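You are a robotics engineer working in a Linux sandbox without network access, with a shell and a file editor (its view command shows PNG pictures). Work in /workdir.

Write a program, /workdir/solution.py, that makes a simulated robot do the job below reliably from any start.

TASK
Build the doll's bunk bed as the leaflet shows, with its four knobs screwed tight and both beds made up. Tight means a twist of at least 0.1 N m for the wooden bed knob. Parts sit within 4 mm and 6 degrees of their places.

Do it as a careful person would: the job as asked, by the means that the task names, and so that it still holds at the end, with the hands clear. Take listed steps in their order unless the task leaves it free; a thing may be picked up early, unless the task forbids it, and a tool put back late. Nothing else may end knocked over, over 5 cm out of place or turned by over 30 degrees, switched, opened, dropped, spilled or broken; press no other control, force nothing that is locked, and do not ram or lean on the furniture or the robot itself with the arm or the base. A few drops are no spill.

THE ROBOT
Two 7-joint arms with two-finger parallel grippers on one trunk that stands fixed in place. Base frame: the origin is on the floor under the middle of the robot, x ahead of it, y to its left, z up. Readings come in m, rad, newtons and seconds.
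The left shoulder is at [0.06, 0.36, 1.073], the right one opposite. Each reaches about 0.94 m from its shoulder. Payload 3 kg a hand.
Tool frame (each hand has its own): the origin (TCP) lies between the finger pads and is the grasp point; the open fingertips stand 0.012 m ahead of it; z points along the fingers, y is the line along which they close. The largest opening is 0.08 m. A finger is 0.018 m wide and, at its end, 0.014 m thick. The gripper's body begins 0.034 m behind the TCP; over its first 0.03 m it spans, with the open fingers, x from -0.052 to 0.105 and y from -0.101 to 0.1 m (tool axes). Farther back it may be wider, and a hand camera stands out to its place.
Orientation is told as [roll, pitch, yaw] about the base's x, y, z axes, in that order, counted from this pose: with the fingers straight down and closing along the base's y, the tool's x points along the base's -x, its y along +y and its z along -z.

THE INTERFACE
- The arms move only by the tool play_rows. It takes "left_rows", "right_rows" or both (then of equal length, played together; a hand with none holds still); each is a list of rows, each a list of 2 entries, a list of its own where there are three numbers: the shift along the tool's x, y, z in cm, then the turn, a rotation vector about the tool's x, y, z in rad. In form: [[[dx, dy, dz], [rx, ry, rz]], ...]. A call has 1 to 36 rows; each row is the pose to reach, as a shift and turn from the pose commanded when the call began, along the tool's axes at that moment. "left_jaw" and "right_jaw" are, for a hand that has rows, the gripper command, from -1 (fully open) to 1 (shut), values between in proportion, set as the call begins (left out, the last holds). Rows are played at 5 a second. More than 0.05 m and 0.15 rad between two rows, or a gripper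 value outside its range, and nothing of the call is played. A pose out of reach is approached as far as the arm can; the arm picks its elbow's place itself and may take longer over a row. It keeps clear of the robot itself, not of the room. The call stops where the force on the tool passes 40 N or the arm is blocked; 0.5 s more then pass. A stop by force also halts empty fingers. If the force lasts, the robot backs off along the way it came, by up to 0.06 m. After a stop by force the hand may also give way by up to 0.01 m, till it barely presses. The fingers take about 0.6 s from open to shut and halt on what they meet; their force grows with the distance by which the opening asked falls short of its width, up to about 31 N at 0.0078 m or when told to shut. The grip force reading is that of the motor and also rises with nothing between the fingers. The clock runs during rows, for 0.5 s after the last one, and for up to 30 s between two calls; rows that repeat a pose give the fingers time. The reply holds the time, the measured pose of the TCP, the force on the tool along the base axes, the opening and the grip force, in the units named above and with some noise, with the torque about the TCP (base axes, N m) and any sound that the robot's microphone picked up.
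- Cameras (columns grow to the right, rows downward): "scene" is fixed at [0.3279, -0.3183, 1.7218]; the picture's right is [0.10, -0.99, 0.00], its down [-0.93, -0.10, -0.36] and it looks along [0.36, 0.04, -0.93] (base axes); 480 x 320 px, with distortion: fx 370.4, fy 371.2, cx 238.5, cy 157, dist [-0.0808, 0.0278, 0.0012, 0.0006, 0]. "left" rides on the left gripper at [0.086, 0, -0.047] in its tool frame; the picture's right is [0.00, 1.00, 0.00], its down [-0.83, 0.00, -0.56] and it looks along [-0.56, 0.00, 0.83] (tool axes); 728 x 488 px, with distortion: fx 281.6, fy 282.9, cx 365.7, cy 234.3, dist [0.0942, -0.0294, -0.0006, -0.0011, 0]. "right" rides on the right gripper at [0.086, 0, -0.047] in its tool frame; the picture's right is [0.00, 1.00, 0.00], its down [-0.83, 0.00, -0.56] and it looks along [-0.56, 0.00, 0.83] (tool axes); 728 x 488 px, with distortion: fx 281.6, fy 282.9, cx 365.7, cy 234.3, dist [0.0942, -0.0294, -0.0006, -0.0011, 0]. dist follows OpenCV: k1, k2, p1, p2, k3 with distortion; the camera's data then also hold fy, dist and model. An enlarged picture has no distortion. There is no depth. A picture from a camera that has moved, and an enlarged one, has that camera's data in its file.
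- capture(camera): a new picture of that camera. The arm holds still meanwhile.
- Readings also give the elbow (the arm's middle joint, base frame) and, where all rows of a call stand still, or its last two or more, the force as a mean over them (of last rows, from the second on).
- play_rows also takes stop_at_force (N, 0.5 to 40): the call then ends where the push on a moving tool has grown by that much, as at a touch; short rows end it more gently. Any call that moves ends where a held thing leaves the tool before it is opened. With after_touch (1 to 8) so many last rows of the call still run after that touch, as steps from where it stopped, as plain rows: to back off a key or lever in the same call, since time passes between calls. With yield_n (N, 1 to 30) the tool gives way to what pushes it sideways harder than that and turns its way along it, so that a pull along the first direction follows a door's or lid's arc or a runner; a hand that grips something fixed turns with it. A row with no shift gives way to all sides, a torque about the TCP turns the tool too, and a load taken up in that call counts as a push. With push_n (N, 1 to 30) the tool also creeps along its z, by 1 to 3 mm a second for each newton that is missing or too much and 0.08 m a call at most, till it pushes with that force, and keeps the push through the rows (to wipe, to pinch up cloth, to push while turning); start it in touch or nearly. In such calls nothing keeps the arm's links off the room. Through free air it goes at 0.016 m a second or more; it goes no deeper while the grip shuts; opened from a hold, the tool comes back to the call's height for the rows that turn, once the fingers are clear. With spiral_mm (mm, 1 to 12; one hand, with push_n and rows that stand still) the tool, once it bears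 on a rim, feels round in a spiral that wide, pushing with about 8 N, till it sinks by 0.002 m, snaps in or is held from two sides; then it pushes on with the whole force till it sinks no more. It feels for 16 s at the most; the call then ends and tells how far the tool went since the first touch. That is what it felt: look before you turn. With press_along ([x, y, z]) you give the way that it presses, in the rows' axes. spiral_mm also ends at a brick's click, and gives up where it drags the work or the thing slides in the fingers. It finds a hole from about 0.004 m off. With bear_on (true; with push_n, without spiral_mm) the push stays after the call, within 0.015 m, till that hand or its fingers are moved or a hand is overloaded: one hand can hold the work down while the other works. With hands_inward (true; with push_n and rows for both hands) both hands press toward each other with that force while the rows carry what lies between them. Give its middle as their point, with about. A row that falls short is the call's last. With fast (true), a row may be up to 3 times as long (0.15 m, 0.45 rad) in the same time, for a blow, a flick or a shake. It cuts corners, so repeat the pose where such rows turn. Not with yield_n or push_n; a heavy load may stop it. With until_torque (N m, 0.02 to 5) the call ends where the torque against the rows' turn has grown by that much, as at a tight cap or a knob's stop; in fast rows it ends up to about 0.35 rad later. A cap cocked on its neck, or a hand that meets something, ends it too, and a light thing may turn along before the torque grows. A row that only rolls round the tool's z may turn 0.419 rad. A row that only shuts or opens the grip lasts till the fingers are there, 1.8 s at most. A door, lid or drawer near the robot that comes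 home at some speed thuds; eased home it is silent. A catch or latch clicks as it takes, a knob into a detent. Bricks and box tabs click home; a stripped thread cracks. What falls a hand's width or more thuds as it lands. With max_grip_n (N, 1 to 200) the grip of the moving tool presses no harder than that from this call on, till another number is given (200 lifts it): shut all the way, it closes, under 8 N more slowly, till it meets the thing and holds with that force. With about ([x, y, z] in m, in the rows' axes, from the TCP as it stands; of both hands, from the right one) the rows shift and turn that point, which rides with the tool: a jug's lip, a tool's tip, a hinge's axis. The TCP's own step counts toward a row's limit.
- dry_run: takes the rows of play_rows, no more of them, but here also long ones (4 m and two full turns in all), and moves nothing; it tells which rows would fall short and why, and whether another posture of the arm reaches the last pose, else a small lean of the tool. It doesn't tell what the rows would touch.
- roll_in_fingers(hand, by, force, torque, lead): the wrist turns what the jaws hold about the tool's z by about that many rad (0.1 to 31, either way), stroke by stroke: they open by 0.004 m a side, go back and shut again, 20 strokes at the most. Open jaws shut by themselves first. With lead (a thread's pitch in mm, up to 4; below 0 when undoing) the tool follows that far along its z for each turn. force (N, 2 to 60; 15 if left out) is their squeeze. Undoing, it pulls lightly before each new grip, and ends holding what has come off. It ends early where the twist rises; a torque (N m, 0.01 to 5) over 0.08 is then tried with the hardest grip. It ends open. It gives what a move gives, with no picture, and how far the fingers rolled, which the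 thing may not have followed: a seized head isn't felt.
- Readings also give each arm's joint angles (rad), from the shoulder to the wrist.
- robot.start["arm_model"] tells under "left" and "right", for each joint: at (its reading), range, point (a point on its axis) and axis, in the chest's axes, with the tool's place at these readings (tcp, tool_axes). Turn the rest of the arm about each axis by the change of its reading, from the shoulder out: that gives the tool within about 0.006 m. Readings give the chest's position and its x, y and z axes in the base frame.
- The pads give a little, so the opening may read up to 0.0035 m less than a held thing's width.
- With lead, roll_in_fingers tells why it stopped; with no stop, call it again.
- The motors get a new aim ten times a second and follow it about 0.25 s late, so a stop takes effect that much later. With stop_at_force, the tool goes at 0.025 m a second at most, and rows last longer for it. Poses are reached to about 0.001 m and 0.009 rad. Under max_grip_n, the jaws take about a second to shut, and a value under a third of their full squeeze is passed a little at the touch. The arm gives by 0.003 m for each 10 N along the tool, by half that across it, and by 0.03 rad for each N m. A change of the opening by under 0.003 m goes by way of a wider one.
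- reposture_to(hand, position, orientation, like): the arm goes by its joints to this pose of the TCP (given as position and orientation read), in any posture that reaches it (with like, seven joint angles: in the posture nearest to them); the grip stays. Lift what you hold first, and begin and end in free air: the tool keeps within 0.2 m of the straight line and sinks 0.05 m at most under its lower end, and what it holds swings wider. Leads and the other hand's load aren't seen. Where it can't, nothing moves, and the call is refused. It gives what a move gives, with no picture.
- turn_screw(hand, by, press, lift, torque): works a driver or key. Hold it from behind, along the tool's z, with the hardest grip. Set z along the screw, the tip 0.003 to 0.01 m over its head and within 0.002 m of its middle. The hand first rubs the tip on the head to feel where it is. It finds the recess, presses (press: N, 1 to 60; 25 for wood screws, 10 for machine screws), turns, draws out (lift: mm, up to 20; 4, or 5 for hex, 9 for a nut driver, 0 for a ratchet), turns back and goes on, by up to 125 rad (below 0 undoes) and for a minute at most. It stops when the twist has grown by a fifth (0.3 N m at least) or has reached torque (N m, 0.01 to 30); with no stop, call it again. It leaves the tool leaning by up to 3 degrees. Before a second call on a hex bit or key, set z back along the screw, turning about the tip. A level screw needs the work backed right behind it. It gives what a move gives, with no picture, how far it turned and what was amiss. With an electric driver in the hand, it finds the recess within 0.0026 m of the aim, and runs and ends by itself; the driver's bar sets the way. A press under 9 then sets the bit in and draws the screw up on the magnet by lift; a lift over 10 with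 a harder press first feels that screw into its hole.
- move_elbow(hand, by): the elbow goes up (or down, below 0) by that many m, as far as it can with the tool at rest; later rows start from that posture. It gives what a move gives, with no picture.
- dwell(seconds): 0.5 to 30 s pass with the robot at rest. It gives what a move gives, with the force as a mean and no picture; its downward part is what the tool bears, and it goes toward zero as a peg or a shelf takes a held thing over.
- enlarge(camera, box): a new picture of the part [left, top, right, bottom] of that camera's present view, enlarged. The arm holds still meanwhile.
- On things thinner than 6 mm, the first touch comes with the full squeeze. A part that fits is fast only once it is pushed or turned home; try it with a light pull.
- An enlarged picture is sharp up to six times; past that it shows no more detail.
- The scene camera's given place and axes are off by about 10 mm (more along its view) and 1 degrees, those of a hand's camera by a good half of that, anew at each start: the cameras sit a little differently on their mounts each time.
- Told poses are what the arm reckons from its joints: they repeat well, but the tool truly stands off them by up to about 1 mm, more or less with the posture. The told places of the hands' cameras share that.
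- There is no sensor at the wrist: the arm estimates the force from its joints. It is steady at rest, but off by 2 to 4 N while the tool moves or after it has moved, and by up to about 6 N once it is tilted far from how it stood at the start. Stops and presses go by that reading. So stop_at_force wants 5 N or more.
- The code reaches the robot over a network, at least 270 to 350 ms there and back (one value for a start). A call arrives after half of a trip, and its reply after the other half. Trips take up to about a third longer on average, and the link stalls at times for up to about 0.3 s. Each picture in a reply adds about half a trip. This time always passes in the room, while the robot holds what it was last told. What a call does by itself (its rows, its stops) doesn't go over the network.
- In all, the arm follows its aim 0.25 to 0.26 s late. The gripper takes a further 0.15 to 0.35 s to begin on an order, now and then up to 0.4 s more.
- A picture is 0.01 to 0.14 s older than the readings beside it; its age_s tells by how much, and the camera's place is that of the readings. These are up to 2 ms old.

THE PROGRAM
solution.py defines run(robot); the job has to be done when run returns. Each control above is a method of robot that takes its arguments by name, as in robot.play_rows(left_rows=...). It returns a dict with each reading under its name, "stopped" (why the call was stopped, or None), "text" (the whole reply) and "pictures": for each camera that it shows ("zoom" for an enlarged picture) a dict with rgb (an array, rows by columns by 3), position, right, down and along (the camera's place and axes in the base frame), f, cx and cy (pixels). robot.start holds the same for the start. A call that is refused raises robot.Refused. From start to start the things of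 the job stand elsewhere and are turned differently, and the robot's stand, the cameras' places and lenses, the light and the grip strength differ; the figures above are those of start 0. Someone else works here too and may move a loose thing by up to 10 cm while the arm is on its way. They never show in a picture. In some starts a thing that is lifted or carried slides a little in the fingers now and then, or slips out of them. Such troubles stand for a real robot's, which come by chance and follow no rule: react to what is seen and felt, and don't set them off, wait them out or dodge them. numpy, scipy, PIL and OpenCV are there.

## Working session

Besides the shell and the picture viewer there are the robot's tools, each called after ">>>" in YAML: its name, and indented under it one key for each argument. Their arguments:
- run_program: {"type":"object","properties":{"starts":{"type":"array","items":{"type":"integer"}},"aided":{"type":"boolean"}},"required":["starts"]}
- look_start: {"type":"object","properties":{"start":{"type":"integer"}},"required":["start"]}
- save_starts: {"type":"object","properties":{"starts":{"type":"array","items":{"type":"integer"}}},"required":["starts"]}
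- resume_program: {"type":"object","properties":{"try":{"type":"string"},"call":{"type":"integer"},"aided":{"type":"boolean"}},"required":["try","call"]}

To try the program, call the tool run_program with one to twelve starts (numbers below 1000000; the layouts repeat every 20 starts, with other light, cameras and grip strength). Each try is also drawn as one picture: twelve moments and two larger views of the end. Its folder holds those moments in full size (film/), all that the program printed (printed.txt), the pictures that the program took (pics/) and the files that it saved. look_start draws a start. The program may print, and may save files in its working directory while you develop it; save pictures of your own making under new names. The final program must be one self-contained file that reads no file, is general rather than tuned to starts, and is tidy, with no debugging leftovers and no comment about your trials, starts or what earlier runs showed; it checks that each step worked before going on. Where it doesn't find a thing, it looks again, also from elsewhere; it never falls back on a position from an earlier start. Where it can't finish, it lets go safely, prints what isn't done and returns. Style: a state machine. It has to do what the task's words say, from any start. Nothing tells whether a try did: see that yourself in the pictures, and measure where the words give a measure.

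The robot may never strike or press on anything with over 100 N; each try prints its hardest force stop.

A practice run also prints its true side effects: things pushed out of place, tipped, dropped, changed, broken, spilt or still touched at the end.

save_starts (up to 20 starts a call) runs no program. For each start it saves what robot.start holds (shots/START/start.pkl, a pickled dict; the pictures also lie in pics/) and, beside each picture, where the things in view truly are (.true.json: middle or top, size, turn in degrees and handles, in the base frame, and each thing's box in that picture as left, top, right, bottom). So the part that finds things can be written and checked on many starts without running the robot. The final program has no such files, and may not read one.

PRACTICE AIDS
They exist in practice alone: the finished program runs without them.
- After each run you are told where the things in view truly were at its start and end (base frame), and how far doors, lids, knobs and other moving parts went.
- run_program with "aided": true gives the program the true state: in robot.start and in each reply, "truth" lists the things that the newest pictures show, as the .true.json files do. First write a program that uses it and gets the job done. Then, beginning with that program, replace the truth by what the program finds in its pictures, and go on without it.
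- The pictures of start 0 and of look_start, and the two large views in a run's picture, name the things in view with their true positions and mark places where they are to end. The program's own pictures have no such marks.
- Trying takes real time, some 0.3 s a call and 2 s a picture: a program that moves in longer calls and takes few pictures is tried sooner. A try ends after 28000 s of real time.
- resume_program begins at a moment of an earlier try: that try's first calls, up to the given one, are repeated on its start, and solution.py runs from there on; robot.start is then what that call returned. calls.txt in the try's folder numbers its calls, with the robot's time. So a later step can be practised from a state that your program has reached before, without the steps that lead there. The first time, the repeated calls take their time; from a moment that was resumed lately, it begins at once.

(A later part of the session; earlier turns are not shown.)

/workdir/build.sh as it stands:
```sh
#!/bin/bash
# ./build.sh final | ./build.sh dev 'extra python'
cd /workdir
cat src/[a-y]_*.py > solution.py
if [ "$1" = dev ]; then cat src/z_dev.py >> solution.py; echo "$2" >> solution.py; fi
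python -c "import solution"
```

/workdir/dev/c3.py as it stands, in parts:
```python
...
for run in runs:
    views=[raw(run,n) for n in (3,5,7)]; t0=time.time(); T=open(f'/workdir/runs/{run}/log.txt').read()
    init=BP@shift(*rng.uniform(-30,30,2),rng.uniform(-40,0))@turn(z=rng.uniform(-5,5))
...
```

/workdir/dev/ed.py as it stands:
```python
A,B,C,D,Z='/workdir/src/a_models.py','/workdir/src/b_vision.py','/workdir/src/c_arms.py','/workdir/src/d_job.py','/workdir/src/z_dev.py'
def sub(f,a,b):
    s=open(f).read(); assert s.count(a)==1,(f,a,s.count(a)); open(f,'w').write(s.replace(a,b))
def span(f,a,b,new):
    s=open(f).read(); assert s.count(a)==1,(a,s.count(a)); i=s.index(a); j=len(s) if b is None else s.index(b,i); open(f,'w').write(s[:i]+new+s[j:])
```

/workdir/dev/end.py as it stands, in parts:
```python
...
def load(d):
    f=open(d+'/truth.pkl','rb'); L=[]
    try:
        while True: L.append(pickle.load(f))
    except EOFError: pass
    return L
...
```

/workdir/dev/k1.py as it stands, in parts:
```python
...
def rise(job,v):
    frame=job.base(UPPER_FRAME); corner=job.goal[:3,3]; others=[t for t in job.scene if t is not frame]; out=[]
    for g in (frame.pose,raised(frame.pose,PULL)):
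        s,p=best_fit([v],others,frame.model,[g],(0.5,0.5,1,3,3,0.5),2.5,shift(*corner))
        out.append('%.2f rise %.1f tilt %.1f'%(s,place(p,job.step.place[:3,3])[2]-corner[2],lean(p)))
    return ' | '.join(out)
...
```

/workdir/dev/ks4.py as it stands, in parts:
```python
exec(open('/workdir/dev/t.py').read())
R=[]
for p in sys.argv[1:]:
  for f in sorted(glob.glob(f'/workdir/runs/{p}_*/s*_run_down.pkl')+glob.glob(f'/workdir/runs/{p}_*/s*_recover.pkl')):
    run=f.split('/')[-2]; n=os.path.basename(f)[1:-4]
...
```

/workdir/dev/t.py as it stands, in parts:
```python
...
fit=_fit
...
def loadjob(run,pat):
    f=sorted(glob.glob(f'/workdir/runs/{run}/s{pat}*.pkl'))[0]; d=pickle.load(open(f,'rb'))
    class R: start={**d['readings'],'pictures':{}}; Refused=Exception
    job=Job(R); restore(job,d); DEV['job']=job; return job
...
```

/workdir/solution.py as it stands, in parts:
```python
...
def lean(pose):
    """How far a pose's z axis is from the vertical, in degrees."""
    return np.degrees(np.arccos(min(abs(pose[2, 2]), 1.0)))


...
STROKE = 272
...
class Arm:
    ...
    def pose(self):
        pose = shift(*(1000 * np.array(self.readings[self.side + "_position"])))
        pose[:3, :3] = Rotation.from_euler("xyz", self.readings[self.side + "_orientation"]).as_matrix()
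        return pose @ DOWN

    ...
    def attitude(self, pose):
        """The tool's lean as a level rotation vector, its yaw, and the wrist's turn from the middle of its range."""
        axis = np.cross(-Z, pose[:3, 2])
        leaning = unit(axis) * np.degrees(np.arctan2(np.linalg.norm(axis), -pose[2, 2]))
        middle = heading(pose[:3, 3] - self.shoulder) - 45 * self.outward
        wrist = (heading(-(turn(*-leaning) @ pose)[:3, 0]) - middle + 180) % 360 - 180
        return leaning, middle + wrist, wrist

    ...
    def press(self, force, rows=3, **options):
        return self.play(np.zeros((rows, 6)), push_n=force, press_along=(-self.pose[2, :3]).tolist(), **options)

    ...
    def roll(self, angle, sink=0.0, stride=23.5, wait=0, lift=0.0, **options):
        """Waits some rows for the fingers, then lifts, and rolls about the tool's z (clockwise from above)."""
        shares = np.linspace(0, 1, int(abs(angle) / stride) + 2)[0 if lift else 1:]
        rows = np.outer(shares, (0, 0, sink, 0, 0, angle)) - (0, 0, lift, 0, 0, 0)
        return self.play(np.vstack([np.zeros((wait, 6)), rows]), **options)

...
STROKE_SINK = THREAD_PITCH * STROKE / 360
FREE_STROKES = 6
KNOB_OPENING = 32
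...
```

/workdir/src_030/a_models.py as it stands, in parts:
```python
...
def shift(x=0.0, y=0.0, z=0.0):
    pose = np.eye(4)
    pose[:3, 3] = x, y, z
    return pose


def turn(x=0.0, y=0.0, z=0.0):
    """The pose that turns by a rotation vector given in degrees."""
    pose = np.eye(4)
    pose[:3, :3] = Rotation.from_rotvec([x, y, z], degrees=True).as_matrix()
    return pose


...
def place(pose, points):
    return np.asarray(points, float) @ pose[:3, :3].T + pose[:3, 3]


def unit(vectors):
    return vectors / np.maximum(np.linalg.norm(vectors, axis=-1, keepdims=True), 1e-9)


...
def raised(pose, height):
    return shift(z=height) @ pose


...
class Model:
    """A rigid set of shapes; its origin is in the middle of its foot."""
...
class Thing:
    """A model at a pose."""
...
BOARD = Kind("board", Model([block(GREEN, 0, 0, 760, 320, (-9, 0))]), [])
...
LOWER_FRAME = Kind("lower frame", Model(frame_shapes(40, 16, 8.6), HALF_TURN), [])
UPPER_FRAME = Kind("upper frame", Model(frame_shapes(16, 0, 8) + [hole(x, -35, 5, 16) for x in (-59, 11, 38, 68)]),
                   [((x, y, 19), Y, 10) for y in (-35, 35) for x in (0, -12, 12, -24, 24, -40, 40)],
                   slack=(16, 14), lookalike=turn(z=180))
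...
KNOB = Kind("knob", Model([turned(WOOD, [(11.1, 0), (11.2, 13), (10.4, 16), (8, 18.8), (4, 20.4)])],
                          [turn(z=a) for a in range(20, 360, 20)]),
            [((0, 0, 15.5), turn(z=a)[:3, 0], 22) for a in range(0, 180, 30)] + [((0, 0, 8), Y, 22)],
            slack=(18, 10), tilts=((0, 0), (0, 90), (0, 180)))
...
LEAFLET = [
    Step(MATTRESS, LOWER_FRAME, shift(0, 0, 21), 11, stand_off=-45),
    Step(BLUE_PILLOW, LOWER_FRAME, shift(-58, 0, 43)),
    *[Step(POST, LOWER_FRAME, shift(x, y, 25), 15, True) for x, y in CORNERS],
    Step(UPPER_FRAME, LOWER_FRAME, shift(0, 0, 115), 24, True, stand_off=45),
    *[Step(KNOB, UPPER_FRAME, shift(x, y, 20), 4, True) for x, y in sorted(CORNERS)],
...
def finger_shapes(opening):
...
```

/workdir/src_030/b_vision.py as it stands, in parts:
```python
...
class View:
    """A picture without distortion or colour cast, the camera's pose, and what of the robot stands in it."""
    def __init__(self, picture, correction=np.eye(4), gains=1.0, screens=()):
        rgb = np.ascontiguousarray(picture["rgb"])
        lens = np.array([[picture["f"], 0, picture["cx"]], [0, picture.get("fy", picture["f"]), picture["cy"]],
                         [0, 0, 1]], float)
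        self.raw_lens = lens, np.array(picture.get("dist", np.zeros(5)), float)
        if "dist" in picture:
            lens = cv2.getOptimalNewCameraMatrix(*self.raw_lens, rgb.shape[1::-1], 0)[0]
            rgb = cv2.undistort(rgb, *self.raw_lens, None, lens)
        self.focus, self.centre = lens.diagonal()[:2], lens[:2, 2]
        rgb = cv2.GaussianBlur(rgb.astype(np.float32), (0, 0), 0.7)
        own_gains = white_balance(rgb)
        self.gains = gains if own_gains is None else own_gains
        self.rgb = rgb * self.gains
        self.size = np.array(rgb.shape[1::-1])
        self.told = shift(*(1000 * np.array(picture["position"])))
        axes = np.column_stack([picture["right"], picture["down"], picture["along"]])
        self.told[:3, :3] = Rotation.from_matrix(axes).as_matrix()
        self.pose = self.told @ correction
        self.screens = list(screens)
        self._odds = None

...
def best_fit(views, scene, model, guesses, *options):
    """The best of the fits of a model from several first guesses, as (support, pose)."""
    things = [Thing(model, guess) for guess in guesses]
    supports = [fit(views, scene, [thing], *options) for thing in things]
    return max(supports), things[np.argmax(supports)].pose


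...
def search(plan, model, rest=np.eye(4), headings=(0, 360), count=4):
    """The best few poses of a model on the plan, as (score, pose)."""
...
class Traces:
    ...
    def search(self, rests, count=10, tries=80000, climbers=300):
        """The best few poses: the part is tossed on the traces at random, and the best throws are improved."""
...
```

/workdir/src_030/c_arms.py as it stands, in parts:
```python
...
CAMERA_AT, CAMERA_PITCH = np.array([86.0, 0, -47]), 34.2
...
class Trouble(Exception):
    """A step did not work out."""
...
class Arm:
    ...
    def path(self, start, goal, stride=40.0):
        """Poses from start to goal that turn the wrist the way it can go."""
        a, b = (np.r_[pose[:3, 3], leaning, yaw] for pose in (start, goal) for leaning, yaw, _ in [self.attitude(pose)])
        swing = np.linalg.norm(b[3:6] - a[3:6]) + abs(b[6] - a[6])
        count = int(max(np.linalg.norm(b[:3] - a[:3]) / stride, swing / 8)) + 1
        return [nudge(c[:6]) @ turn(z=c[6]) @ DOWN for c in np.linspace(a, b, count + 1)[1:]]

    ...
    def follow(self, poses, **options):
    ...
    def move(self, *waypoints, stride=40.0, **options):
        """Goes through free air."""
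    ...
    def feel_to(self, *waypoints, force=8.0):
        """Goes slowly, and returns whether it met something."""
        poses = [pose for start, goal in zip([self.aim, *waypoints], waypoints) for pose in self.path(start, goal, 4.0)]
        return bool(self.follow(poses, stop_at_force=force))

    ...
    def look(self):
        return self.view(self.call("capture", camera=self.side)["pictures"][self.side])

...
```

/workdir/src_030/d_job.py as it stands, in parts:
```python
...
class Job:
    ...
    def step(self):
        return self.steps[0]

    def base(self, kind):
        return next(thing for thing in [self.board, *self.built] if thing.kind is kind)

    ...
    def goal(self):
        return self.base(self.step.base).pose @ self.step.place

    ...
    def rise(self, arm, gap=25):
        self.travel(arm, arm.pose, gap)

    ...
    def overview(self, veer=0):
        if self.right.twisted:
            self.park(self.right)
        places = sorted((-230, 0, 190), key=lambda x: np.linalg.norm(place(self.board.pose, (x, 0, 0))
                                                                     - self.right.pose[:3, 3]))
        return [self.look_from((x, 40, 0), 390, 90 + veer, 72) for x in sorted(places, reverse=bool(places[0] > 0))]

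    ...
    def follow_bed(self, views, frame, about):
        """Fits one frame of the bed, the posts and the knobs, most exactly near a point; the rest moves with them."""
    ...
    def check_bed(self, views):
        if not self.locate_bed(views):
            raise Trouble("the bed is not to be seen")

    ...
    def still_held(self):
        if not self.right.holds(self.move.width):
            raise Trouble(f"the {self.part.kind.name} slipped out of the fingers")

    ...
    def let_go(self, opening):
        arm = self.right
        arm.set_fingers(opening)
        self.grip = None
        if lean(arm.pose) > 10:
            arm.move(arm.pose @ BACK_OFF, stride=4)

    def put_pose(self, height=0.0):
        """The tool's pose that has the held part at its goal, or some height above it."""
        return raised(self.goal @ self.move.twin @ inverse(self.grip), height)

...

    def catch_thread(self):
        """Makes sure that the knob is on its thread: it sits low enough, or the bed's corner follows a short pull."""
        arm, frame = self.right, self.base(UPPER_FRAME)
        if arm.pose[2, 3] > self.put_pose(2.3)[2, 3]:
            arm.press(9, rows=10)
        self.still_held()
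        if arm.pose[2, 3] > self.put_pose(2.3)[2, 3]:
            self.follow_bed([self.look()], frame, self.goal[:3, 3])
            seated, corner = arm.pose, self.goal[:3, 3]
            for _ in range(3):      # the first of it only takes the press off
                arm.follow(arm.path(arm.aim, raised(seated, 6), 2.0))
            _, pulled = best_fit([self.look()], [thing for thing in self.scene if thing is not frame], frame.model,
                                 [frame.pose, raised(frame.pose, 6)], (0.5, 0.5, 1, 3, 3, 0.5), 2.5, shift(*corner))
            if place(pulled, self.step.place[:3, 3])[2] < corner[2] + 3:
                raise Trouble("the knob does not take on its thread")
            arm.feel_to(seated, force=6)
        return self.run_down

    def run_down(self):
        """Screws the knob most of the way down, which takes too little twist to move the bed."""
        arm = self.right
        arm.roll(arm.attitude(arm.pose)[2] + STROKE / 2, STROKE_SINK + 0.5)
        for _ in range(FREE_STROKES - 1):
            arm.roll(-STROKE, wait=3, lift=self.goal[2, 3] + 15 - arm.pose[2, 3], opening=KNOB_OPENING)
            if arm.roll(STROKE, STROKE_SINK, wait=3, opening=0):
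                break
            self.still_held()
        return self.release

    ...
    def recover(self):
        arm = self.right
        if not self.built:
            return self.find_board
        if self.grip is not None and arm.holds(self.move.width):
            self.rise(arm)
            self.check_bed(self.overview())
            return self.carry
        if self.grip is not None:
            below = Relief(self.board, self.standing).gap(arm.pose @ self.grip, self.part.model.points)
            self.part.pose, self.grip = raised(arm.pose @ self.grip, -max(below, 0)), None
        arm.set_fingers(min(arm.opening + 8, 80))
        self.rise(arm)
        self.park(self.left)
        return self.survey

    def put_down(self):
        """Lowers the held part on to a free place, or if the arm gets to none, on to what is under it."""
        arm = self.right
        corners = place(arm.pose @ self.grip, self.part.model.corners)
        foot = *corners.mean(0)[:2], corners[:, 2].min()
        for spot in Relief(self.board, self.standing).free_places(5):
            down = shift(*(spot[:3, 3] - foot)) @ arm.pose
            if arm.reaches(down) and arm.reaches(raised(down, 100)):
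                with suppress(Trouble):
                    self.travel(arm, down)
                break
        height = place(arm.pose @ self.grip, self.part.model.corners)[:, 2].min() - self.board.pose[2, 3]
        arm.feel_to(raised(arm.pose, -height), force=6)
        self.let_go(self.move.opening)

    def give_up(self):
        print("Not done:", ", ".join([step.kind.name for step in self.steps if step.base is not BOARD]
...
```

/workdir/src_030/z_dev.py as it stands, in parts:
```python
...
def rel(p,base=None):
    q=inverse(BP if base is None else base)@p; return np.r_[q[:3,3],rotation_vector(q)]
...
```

View /workdir/pics/m1.png

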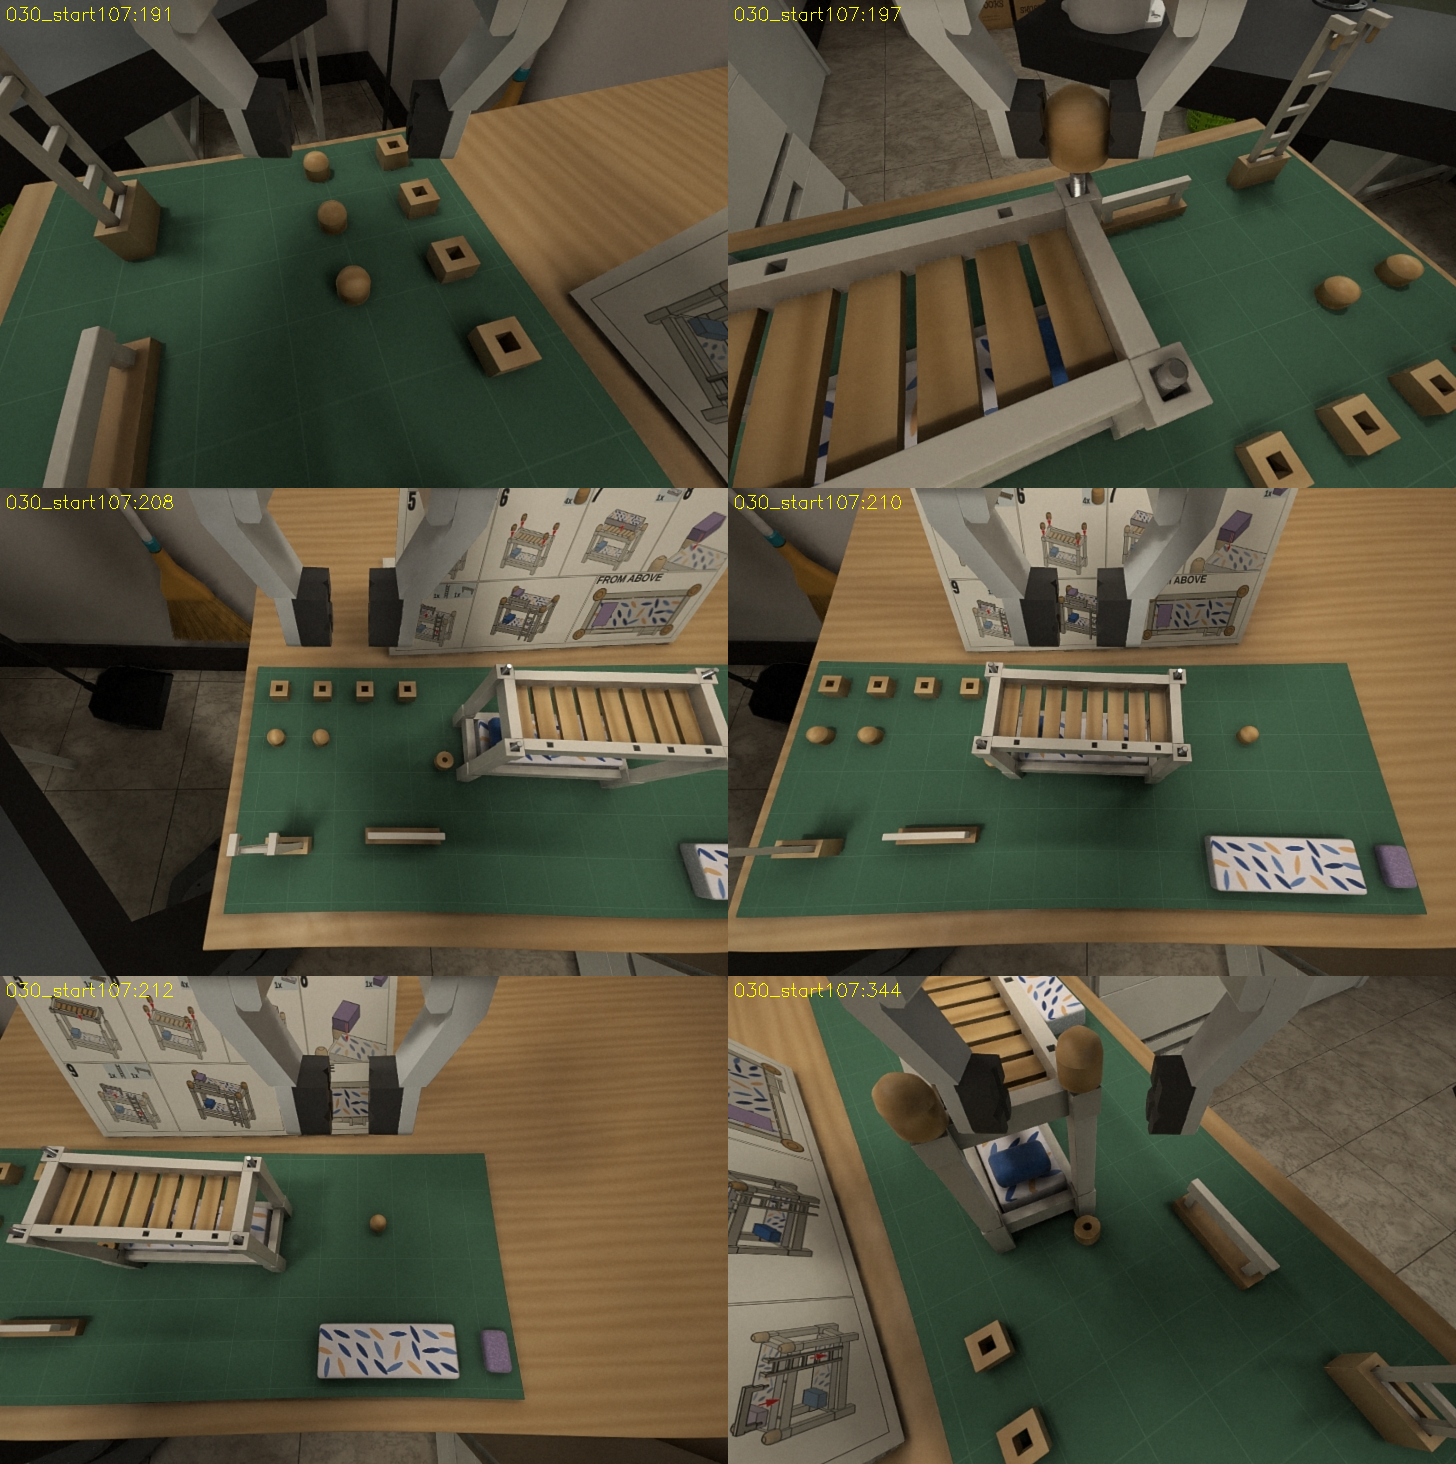

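```bash
cd /workdir && cp solution.py solution_030.py && cat > dev/x8.py <<'EOF'
def tell(arm,label):
    T=DEV['truth']; T=T['things'] if isinstance(T,dict) else T; out=[]
    for name in ('upper','lower','post','knob'):
        C=[x for x in T if name in x['name'] and 'centre' in x]
        if C:
            x=min(C,key=lambda x:np.linalg.norm(1000*np.array(x['centre'][:2])-arm.pose[:2,3])); out.append(f"{name} z {1000*x['centre'][2]-729:.0f} t {x.get('tilt')} y {x.get('yaw')}")
    print(label,rel(arm.pose)[:3],'lean %.1f'%lean(arm.pose),'wr %.0f'%arm.attitude(arm.pose)[2],out,arm.readings['right_ft_force'],arm.readings['right_torque'],'w %.1f'%arm.opening)
def run(robot):
    r=dict(ST); r.update({k:v for k,v in robot.start.items()})
    class J: grip=None; slack_knobs=[]
    DEV['job']=J; arm=Arm(robot,'right',r); DEV['truth']=robot.start['truth']; tell(arm,'start')
    arm.press(9,rows=10); tell(arm,'press')
    arm.roll(arm.attitude(arm.pose)[2] + STROKE / 2, STROKE_SINK + 0.5); tell(arm,'first')
    for _ in range(FREE_STROKES - 1):
        arm.roll(-STROKE, wait=3, lift=879 - arm.pose[2, 3], opening=KNOB_OPENING); tell(arm,'back')
        arm.roll(STROKE, STROKE_SINK, wait=3, opening=0); tell(arm,'stroke')
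ST={k:v for k,v in pickle.load(open('/workdir/shots/0/start.pkl','rb')).items() if k=='arm_model'}
EOF
./build.sh dev "$(cat dev/x8.py)"
python - <<'EOF'
import re,glob
for f in sorted(glob.glob('/workdir/runs/030_*/calls.txt')):
    s=''.join({'play_rows':'p','capture':'C','enlarge':'E','roll_in_fingers':'R','reposture_to':'U'}[l.split()[-1]] for l in open(f))
    print(f[-13:-10], re.findall(r'C(p{1,2})C(ppp)C(p{14}|p)',s).__len__(), [ (m.start(),len(m.group(1))) for m in re.finditer(r'CppCpppC(p+)',s)], [len(m.group(0)) for m in re.finditer(r'p{13,17}(?=C)',s)])
EOF
```

```text
100 6 [(51, 1), (66, 1), (81, 1), (96, 1), (227, 14), (438, 1)] [14, 14, 14, 14]
101 5 [(51, 1), (66, 1), (81, 1), (96, 1), (415, 1)] [14, 15, 14, 14]
102 5 [(51, 1), (66, 1), (97, 1), (166, 3), (436, 1)] [14, 14, 14, 14]
103 8 [(51, 1), (66, 1), (81, 1), (96, 1), (163, 14), (194, 14), (225, 2), (446, 1)] [14, 14, 14, 14]
104 4 [(51, 1), (83, 1), (98, 1), (418, 1)] [15, 14, 14, 14]
105 5 [(51, 1), (66, 1), (81, 1), (98, 1), (416, 1)] [14, 14, 14, 14]
106 7 [(51, 1), (66, 1), (81, 1), (165, 3), (183, 14), (214, 14), (449, 1)] [14, 14, 14, 14]
107 5 [(51, 1), (66, 1), (81, 1)] [14, 15, 14]
108 5 [(51, 1), (66, 1), (81, 1), (98, 1), (417, 1)] [14, 14, 14, 14]
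109 6 [(51, 1), (66, 1), (81, 1), (96, 1), (218, 14), (454, 1)] [15, 14, 14, 15]
110 5 [(63, 1), (78, 1), (95, 1), (162, 14), (422, 1)] [14, 14, 14, 15]
111 6 [(67, 1), (82, 1), (99, 1), (220, 14), (431, 1), (498, 1)] [14, 15, 14, 14]
```

>>> resume_program:
  try: "030_start111"
  call: 192
  aided: true

```text
start 111: the program ran to its end; ended at 485 s after 12 calls; force stops 0; side effects: db knob3 is still touched; picture: runs/031_start111/film.png
truly, at the start (base frame, m): upper bunk frame middle [0.898, -0.34, 0.737], turned -45.0 degrees; bed post middle [0.488, 0.099, 0.788], turned -45.0 degrees; bed post middle [0.53, 0.056, 0.788], turned -45.0 degrees; bed post middle [0.573, 0.014, 0.788], turned -45.0 degrees; bed post middle [0.615, -0.028, 0.788], turned -45.0 degrees; doll mattress middle [0.795, -0.393, 0.74], turned -45.0 degrees; blue doll pillow middle [0.885, -0.482, 0.737], turned -45.0 degrees; doll mattress middle [0.728, -0.46, 0.74], turned -45.0 degrees; purple doll pillow middle [0.818, -0.55, 0.737], turned -45.0 degrees; guard rail middle [0.467, -0.156, 0.749], turned -45.0 degrees; bunk ladder middle [0.368, -0.064, 0.798], turned -45.0 degrees; wooden bed knob middle [0.438, 0.049, 0.739], turned -45.0 degrees; wooden bed knob middle [0.481, 0.007, 0.739], turned -45.0 degrees; wooden bed knob middle [0.523, -0.035, 0.739], turned -45.0 degrees; wooden bed knob middle [0.566, -0.078, 0.739], turned -45.0 degrees; lower bunk frame middle [0.668, -0.202, 0.749], turned -45.0 degrees
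truly, at the end (base frame, m): upper bunk frame middle [0.669, -0.201, 0.852], turned -47.0 degrees; bed post middle [0.58, -0.163, 0.811], turned -50.0 degrees; bed post middle [0.702, -0.292, 0.811], turned -46.0 degrees; bed post middle [0.635, -0.111, 0.811], turned -52.0 degrees; bed post middle [0.758, -0.24, 0.811], turned -46.0 degrees; doll mattress middle [0.669, -0.201, 0.761], turned -46.0 degrees; blue doll pillow middle [0.63, -0.159, 0.78], turned -46.0 degrees; doll mattress middle [0.728, -0.46, 0.74], turned -45.0 degrees; purple doll pillow middle [0.818, -0.55, 0.737], turned -45.0 degrees; guard rail middle [0.467, -0.156, 0.749], turned -45.0 degrees; bunk ladder middle [0.368, -0.064, 0.798], turned -45.0 degrees; wooden bed knob middle [0.438, 0.049, 0.739], turned -45.0 degrees; wooden bed knob middle [0.481, 0.007, 0.739], turned -45.0 degrees; wooden bed knob middle [0.635, -0.111, 0.872], turned 171.0 degrees; wooden bed knob middle [0.58, -0.163, 0.872], turned -121.0 degrees; lower bunk frame middle [0.669, -0.201, 0.749], turned -47.0 degrees
start [-86.9  70.8 150.9] lean 0.2 wr 136 ['upper z 123 t 0 y -46.0', 'lower z 20 t 0 y -46.0', 'post z 82 t 0 y -46.0', 'knob z 147 t 0 y -6.0'] [-0.5, 0.4, -0.3] [-0.03, -0.12, 0.08] w 20.4
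press [-87.5  71.5 150.8] lean 0.1 wr 136 ['upper z 123 t 0 y -46.0', 'lower z 20 t 0 y -46.0', 'post z 82 t 0 y -46.0', 'knob z 147 t 0 y -6.0'] [0.0, 0.3, 10.3] [-0.09, 0.02, 0.07] w 20.4
first [-86.9  71.1 149.8] lean 0.2 wr -136 ['upper z 123 t 0 y -46.0', 'lower z 20 t 0 y -46.0', 'post z 82 t 1 y -47.0', 'knob z 147 t 1 y 84.0'] [-1.4, -0.1, 8.7] [-0.16, -0.04, 0.09] w 20.4
back [-87.9  70.2 145.3] lean 0.2 wr 136 ['upper z 123 t 0 y -46.0', 'lower z 20 t 0 y -46.0', 'post z 82 t 0 y -47.0', 'knob z 147 t 0 y 84.0'] [-0.1, 0.1, -1.6] [0.03, -0.02, -0.01] w 32.4
stroke [-87.7  70.7 144.4] lean 0.2 wr -136 ['upper z 123 t 0 y -46.0', 'lower z 20 t 0 y -46.0', 'post z 82 t 0 y -52.0', 'knob z 146 t 0 y 173.0'] [-1.0, 0.3, -0.6] [-0.09, -0.09, -0.03] w 20.4
back [-86.8  70.6 150. ] lean 0.2 wr 137 ['upper z 123 t 0 y -46.0', 'lower z 20 t 0 y -46.0', 'post z 82 t 0 y -51.0', 'knob z 146 t 0 y 174.0'] [-0.4, 0.3, -0.2] [-0.01, -0.11, -0.01] w 31.4
stroke [-87.   70.5 148.6] lean 0.3 wr -136 ['upper z 123 t 0 y -46.0', 'lower z 20 t 0 y -46.0', 'post z 82 t 0 y -52.0', 'knob z 145 t 0 y -97.0'] [0.0, 0.9, -0.9] [0.0, -0.05, 0.1] w 20.4
back [-87.8  70.8 150.2] lean 0.1 wr 137 ['upper z 123 t 0 y -46.0', 'lower z 20 t 0 y -46.0', 'post z 82 t 0 y -51.0', 'knob z 145 t 0 y -96.0'] [0.1, 1.4, -1.6] [-0.09, -0.05, -0.12] w 32.4
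stroke [-87.8  70.6 149.6] lean 0.2 wr -136 ['upper z 123 t 0 y -46.0', 'lower z 20 t 0 y -47.0', 'post z 82 t 0 y -52.0', 'knob z 145 t 0 y -8.0'] [1.1, 0.4, -0.2] [-0.13, 0.0, 0.03] w 20.4
back [-87.9  70.9 150.3] lean 0.2 wr 137 ['upper z 123 t 0 y -47.0', 'lower z 20 t 0 y -47.0', 'post z 82 t 0 y -51.0', 'knob z 144 t 0 y -7.0'] [0.6, -0.3, -0.3] [0.1, 0.0, -0.02] w 32.4
stroke [-87.6  71.2 149.4] lean 0.2 wr -136 ['upper z 123 t 0 y -47.0', 'lower z 20 t 0 y -47.0', 'post z 82 t 0 y -52.0', 'knob z 144 t 0 y 82.0'] [-0.5, -1.4, -0.3] [0.23, -0.18, -0.03] w 20.4
back [-87.   70.1 150.1] lean 0.2 wr 137 ['upper z 123 t 0 y -47.0', 'lower z 20 t 0 y -47.0', 'post z 82 t 0 y -51.0', 'knob z 144 t 0 y 83.0'] [-0.4, 0.6, -1.0] [0.06, -0.06, 0.03] w 32.4
stroke [-87.3  70.4 149.2] lean 0.2 wr -136 ['upper z 123 t 0 y -47.0', 'lower z 20 t 0 y -47.0', 'post z 82 t 0 y -52.0', 'knob z 143 t 0 y 171.0'] [-1.4, 0.3, -1.0] [0.11, -0.24, 0.06] w 20.6
```

```bash
cd /workdir && cat > dev/rd.py <<'EOF'
import re,glob,sys
for f in sorted(glob.glob('/workdir/runs/02[356]_*/log.txt')):
    L=open(f).read().split('\n')
    for i,l in enumerate(L):
        if l.startswith('== run_down'):
            pressed='push_n' in L[i-1]
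            rows=[x for x in L[i+1:i+13] if x.startswith('   #')]
            z=[float(re.search(r'\[([^\]]*)\] wr',x).group(1).split()[2]) for x in rows]
            F=[float(re.search(r'F \[([^\]]*)\]',x).group(1).split(',')[2]) for x in rows]
            mv=next((x for x in L[i+1:i+30] if 'follow_bed' in x),'')
            m=re.search(r'moved \[([^\]]*)\]',mv)
            if pressed and len(z)>2: print(f.split('/')[-2],z[:5],F[:5],m.group(1).split()[-1] if m else None)
EOF
python dev/rd.py | sort -t, -k3 -n | head -30; python dev/rd.py | wc -l
```

```text
026_start86 [151.6, 145.3, 143.7, 151.1, 149.4] [9.3, -0.7, 0.1, -0.6, 0.0] -0.8
026_start78 [151.5, 143.9, 143.8, 149.7, 148.8] [9.2, 0.8, 1.3, -1.8, -0.9] -2.8
025_start68 [150.3, 145.4, 144.6, 149.7, 149.3] [6.8, -0.3, -0.7, -0.4, -0.1] -0.6
025_start74 [150.9, 145.7, 144.9, 150.1, 149.6] [8.1, 0.6, 0.9, 0.3, 1.4] -1.2
025_start66 [151.5, 145.2, 145.0, 149.2, 147.8] [8.3, 0.2, -0.2, -0.3, 0.5] -1.5
025_start67 [151.6, 145.5, 145.0, 149.7, 149.3] [9.2, -0.3, -0.1, 0.3, 0.4] -0.2
026_start82 [150.4, 146.0, 145.1, 150.8, 149.6] [8.2, -1.2, -0.5, 0.3, -0.2] -0.8
025_start73 [149.5, 145.6, 145.3, 149.4, 148.2] [8.7, 0.9, -0.9, 0.7, 1.5] -0.7
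025_start69 [149.1, 147.1, 145.8, 150.6, 149.2] [5.6, 0.9, 0.9, 1.2, 0.9] -1.1
026_start80 [150.0, 146.9, 146.0, 149.9, 148.6] [5.8, 1.1, 1.3, 0.9, 1.3] -0.4
025_start72 [151.4, 147.3, 146.6, 151.5, 150.7] [7.2, -1.0, -0.1, -1.3, 0.5] -0.4
025_start70 [147.0, 149.6, 149.5, 149.5, 175.9] [0.4, -0.2, -0.6, -1.1, -1.5] -3.3
12
```

```bash
cd /workdir && cat > dev/ks5.py <<'EOF'
exec(open('/workdir/dev/t.py').read())
import re
out=[]
for f in sorted(glob.glob('/workdir/runs/02[56]_*/s*_run_down.pkl')):
    run=f.split('/')[-2]; n=os.path.basename(f)[1:4]; job=loadjob(run,n+'_run_down')
    L=open(f'/workdir/runs/{run}/log.txt').read().split('\n'); i=next(i for i,l in enumerate(L) if l.startswith(f'== run_down after call {int(n)} '))
    out.append((round(job.right.pose[2,3]-job.put_pose()[2,3],2),'P' if 'push_n' in L[i-1] else '', run[-2:], len(job.steps)))
print(' '.join(f'{a}{b}/{c}.{d}' for a,b,c,d in sorted(out)))
EOF
python dev/ks5.py; cat dev/ks4.py | head -40
```

```text
0.94/72.5 0.97P/73.7 0.98/70.8 1.05/74.6 1.15/76.5 1.18/80.6 1.21/69.6 1.21/75.5 1.28/70.6 1.3/73.6 1.31/87.6 1.32/83.5 1.32/85.8 1.33/72.6 1.33P/72.8 1.34/71.5 1.36/65.6 1.36/69.8 1.37/87.5 1.4/65.8 1.42/73.8 1.42/87.7 1.45/78.6 1.45/85.6 1.46/83.6 1.5/71.6 1.5/77.6 1.55/67.6 1.55/76.6 1.62/69.7 1.63/64.5 1.63/75.8 1.65/66.8 1.65/76.8 1.66/75.7 1.68/68.6 1.7/64.7 1.72/81.8 1.76/77.5 1.76/79.8 1.76/85.7 1.79/66.7 1.81/80.5 1.83/85.5 1.84/66.5 1.85/77.7 1.86/87.8 1.9/67.8 1.91/81.5 1.91/83.8 1.91/86.7 1.93/86.5 1.94/75.6 1.95/80.8 1.98/64.6 2.0/70.7 2.01/78.5 2.07/81.7 2.11/81.6 2.12/73.5 2.13/65.5 2.14/65.7 2.14/74.8 2.14/86.6 2.18/72.7 2.18/77.8 2.18P/78.8 2.19/64.8 2.2/74.5 2.2P/82.8 2.2P/86.8 2.21/67.5 2.21/68.8 2.23/68.5 2.23/78.7 2.24/76.7 2.27P/70.8 2.3/71.7 2.34/71.8 2.35/83.7 2.4P/67.7 2.43P/68.7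 2.44P/74.7 2.44P/80.7 2.54P/69.5 2.7P/66.6
exec(open('/workdir/dev/t.py').read())
R=[]
for p in sys.argv[1:]:
  for f in sorted(glob.glob(f'/workdir/runs/{p}_*/s*_run_down.pkl')+glob.glob(f'/workdir/runs/{p}_*/s*_recover.pkl')):
    run=f.split('/')[-2]; n=os.path.basename(f)[1:-4]
    job=loadjob(run,n)
    if job.grip is None or job.part.kind is not KNOB: continue
    h=(job.right.pose@job.grip)[2,3]-job.board.pose[2,3]
    if 130<h<142: R.append((round(h,1),run,n,round((job.right.pose@job.grip)[2,3]-job.goal[2,3]+135,1)))
for r in sorted(R)[::-1]: print(*r)
```

```bash
cd /workdir && cat > /tmp/e.py <<'EOF'
exec(open('/workdir/dev/ed.py').read())
span(D,"    def catch_thread(self):","    def run_down(self):",'''    def catch_thread(self):
        """Presses on a knob that sits high, and pulls it a little: if it has caught, the bed's corner comes along."""
        arm, frame = self.right, self.base(UPPER_FRAME)
        self.still_held()
        if arm.pose[2, 3] < self.put_pose(2.1)[2, 3]:
            return self.run_down
        arm.press(9, rows=10)
        self.follow_bed([self.look()], frame, self.goal[:3, 3])
        seated, corner = arm.pose, self.goal[:3, 3]
        for _ in range(3):      # the first of it only takes the press off
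            arm.follow(arm.path(arm.aim, raised(seated, 6), 2.0))
        self.still_held()
        _, pulled = best_fit([self.look()], [thing for thing in self.scene if thing is not frame], frame.model,
                             [frame.pose, raised(frame.pose, 6)], (0.5, 0.5, 1, 3, 3, 0.5), 2.5, shift(*corner))
        if place(pulled, self.step.place[:3, 3])[2] < corner[2] + 3:
            raise Trouble("the knob does not take on its thread")
        arm.feel_to(seated, force=6)
        return self.run_down

''')
sub(D,'''            self.rise(arm)
            self.check_bed(self.overview())
            return self.carry
        if self.grip is not None:
''','''            self.rise(arm)
            if self.part.kind is not KNOB or self.tries % 3:
                self.check_bed(self.overview())
                return self.carry
            self.put_down()     # it may sit askew in the fingers, which a new grip mends
        elif self.grip is not None:
''')
sub(D,'''        arm.feel_to(raised(arm.pose, -height), force=6)
        self.let_go(self.move.opening)
''','''        arm.feel_to(raised(arm.pose, -height), force=6)
        self.part.pose = arm.pose @ self.grip
        self.let_go(self.move.opening)
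''')
EOF
python /tmp/e.py; cat > dev/k2.py <<'EOF'
exec(open('/workdir/dev/t.py').read())
import json
def pic(run,n):
    f=glob.glob(f'/workdir/runs/{run}/pics/{n:03d}_*.png')[0]; p=json.load(open(f[:-3]+'json')); p['rgb']=cv2.imread(f)[...,::-1]; return p
for run in sorted(glob.glob('/workdir/runs/030_*')):
    run=os.path.basename(run)
    s=''.join({'play_rows':'p','capture':'C','enlarge':'E','roll_in_fingers':'R','reposture_to':'U'}[l.split()[-1]] for l in open(f'/workdir/runs/{run}/calls.txt'))
    pics=sorted(int(os.path.basename(f)[:3]) for f in glob.glob(f'/workdir/runs/{run}/pics/*.png') if not os.path.basename(f).startswith('000'))
    idx=[i for i,c in enumerate(s) if c in 'CE']; assert len(idx)==len(pics)
    import re
    for m in re.finditer(r'(?=CppCpppC(p+))',s):
        if 140<m.start()<300:
            a,b=pics[idx.index(m.start()+3)],pics[idx.index(m.start()+7)]
            print(run,a,b,len(m.group(1)),'rise',round(1000*(pic(run,b)['position'][2]-pic(run,a)['position'][2]),1))
EOF
python dev/k2.py
```

```text
030_start100 270 275 14 rise 6.1
030_start102 202 206 3 rise 5.7
030_start103 199 203 14 rise 6.3
030_start103 233 238 14 rise 5.5
030_start103 268 272 2 rise 5.2
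030_start106 201 206 3 rise 5.9
030_start106 221 225 14 rise 6.1
030_start106 255 260 14 rise 6.5
030_start109 260 264 14 rise 6.1
030_start110 198 202 14 rise 6.6
030_start111 263 268 14 rise 5.8
```

```bash
cd /workdir && cat > dev/k3.py <<'EOF'
exec(open('/workdir/dev/t.py').read())
import json
def pic(run,n):
    f=glob.glob(f'/workdir/runs/{run}/pics/{n:03d}_*.png')[0]; p=json.load(open(f[:-3]+'json')); p['rgb']=cv2.imread(f)[...,::-1]; return p
def view(run,n):
    v=View(pic(run,n)); z=v.pose[:3,:3]@np.array([0,-0.56,0.83]); y=v.pose[:3,0]; z=unit(z); x=np.cross(y,z)
    T=np.eye(4); T[:3,:3]=np.column_stack([x,y,z]); T[:3,3]=v.pose[:3,3]-T[:3,:3]@CAMERA_AT
    v.screens=[Thing(Model(finger_shapes(21)),T),Thing(KNOB.model,shift(*T[:3,3])@shift(z=-15.5))]; v.tool=T; return v
for run,a,b,c in [(100,270,275,1),(102,202,206,0),(103,199,203,1),(103,233,238,1),(103,268,272,0),(106,201,206,0),(106,221,225,1),(106,255,260,1),(109,260,264,1),(110,198,202,1),(111,263,268,1)]:
    run=f'030_start{run}'; va,vb=view(run,a),view(run,b)
    F=BP@shift(1,30) if '111' not in run else shift(565,-172,729)@turn(z=-123)
    st=min(LEAFLET[7:11],key=lambda s:np.linalg.norm((F@s.place)[:2,3]-va.tool[:2,3])); k=LEAFLET.index(st)
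    F=shift(*(va.tool[:2,3]-(F@st.place)[:2,3]))@F
    def mk(F):
        B=[Thing(LOWER_FRAME.model,F,LOWER_FRAME)]+[Thing(s.kind.model,F@s.place,s.kind) for s in LEAFLET[:7]]
        return B+[Thing(KNOB.model,raised(B[7].pose@s.place,-2.5),KNOB) for s in LEAFLET[7:k]]
    board=Thing(BOARD.model,BP,BOARD); R=[]
    for dz in (-6,0,6):
      for dx in (-6,0,6):
        for dy in (-6,0,6):
            B=mk(shift(dx,dy,dz)@F); s=fit([va],[board]+B,[B[7]]+B[3:7]+B[8:]+B[:3],(8,8,8,1,1,4),5,shift(*va.tool[:3,3])); R.append((s,B))
    s,B=max(R,key=lambda r:r[0]); frame=B[7]; corner=(frame.pose@st.place)[:3,3]; out=[]
    for g in (frame.pose,raised(frame.pose,6)):
        s2,p=best_fit([vb],[board]+[t for t in B if t is not frame],frame.model,[g],(0.5,0.5,1,3,3,0.5),2.5,shift(*corner))
        out.append('%.2f rise %.1f tilt %.1f'%(s2,place(p,st.place[:3,3])[2]-corner[2],lean(p)))
    print(run,k,'caught' if c else 'free  ','%.2f'%s,' | '.join(out),flush=True)
EOF
time python dev/k3.py
```

```text
030_start100 9 caught 0.92 0.96 rise 6.2 tilt 2.5 | 0.95 rise 7.2 tilt 2.7
030_start102 7 free   0.85 0.88 rise 0.4 tilt 0.7 | 0.89 rise 1.0 tilt 0.4
030_start103 7 caught 0.84 0.84 rise 4.4 tilt 1.3 | 0.87 rise 6.1 tilt 1.4
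030_start103 8 caught 0.85 0.76 rise 5.1 tilt 4.2 | 0.69 rise 6.2 tilt 2.6
030_start103 9 free   0.92 0.92 rise -0.2 tilt 0.4 | 0.36 rise 7.1 tilt 1.2
030_start106 7 free   0.81 0.79 rise 0.3 tilt 1.0 | 0.78 rise 2.7 tilt 1.3
030_start106 7 caught 0.81 0.82 rise 5.3 tilt 1.3 | 0.83 rise 5.9 tilt 1.8
030_start106 8 caught 0.89 0.54 rise 1.2 tilt 2.7 | 0.75 rise 7.5 tilt 3.6
030_start109 8 caught 0.92 0.66 rise 1.9 tilt 3.6 | 0.78 rise 7.4 tilt 3.0
030_start110 7 caught 0.90 0.89 rise 4.7 tilt 2.5 | 0.89 rise 5.3 tilt 2.7
030_start111 9 caught 0.82 0.81 rise 4.7 tilt 1.3 | 0.84 rise 6.1 tilt 1.7
real	1m44.928s
user	3m23.895s
sys	0m1.506s
```

```bash
cd /workdir && ./build.sh final && rm -rf src_032 && cp -r src src_032 && cp solution.py solution_032.py && grep -c "pickle\|DEV\|truth" solution.py; awk 'length>120' solution.py; sed -n '/def recover/,/def give_up/p' solution.py
```

```text
0
    def recover(self):
        arm = self.right
        if not self.built:
            return self.find_board
        if self.grip is not None and arm.holds(self.move.width):
            self.rise(arm)
            if self.part.kind is not KNOB or self.tries % 3:
                self.check_bed(self.overview())
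                return self.carry
            self.put_down()     # it may sit askew in the fingers, which a new grip mends
        elif self.grip is not None:
            below = Relief(self.board, self.standing).gap(arm.pose @ self.grip, self.part.model.points)
            self.part.pose, self.grip = raised(arm.pose @ self.grip, -max(below, 0)), None
        arm.set_fingers(min(arm.opening + 8, 80))
        self.rise(arm)
        self.park(self.left)
        return self.survey

    def put_down(self):
        """Lowers the held part on to a free place, or if the arm gets to none, on to what is under it."""
        arm = self.right
        corners = place(arm.pose @ self.grip, self.part.model.corners)
        foot = *corners.mean(0)[:2], corners[:, 2].min()
        for spot in Relief(self.board, self.standing).free_places(5):
            down = shift(*(spot[:3, 3] - foot)) @ arm.pose
            if arm.reaches(down) and arm.reaches(raised(down, 100)):
                with suppress(Trouble):
                    self.travel(arm, down)
                break
        height = place(arm.pose @ self.grip, self.part.model.corners)[:, 2].min() - self.board.pose[2, 3]
        arm.feel_to(raised(arm.pose, -height), force=6)
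        self.part.pose = arm.pose @ self.grip
        self.let_go(self.move.opening)

    def give_up(self):
```

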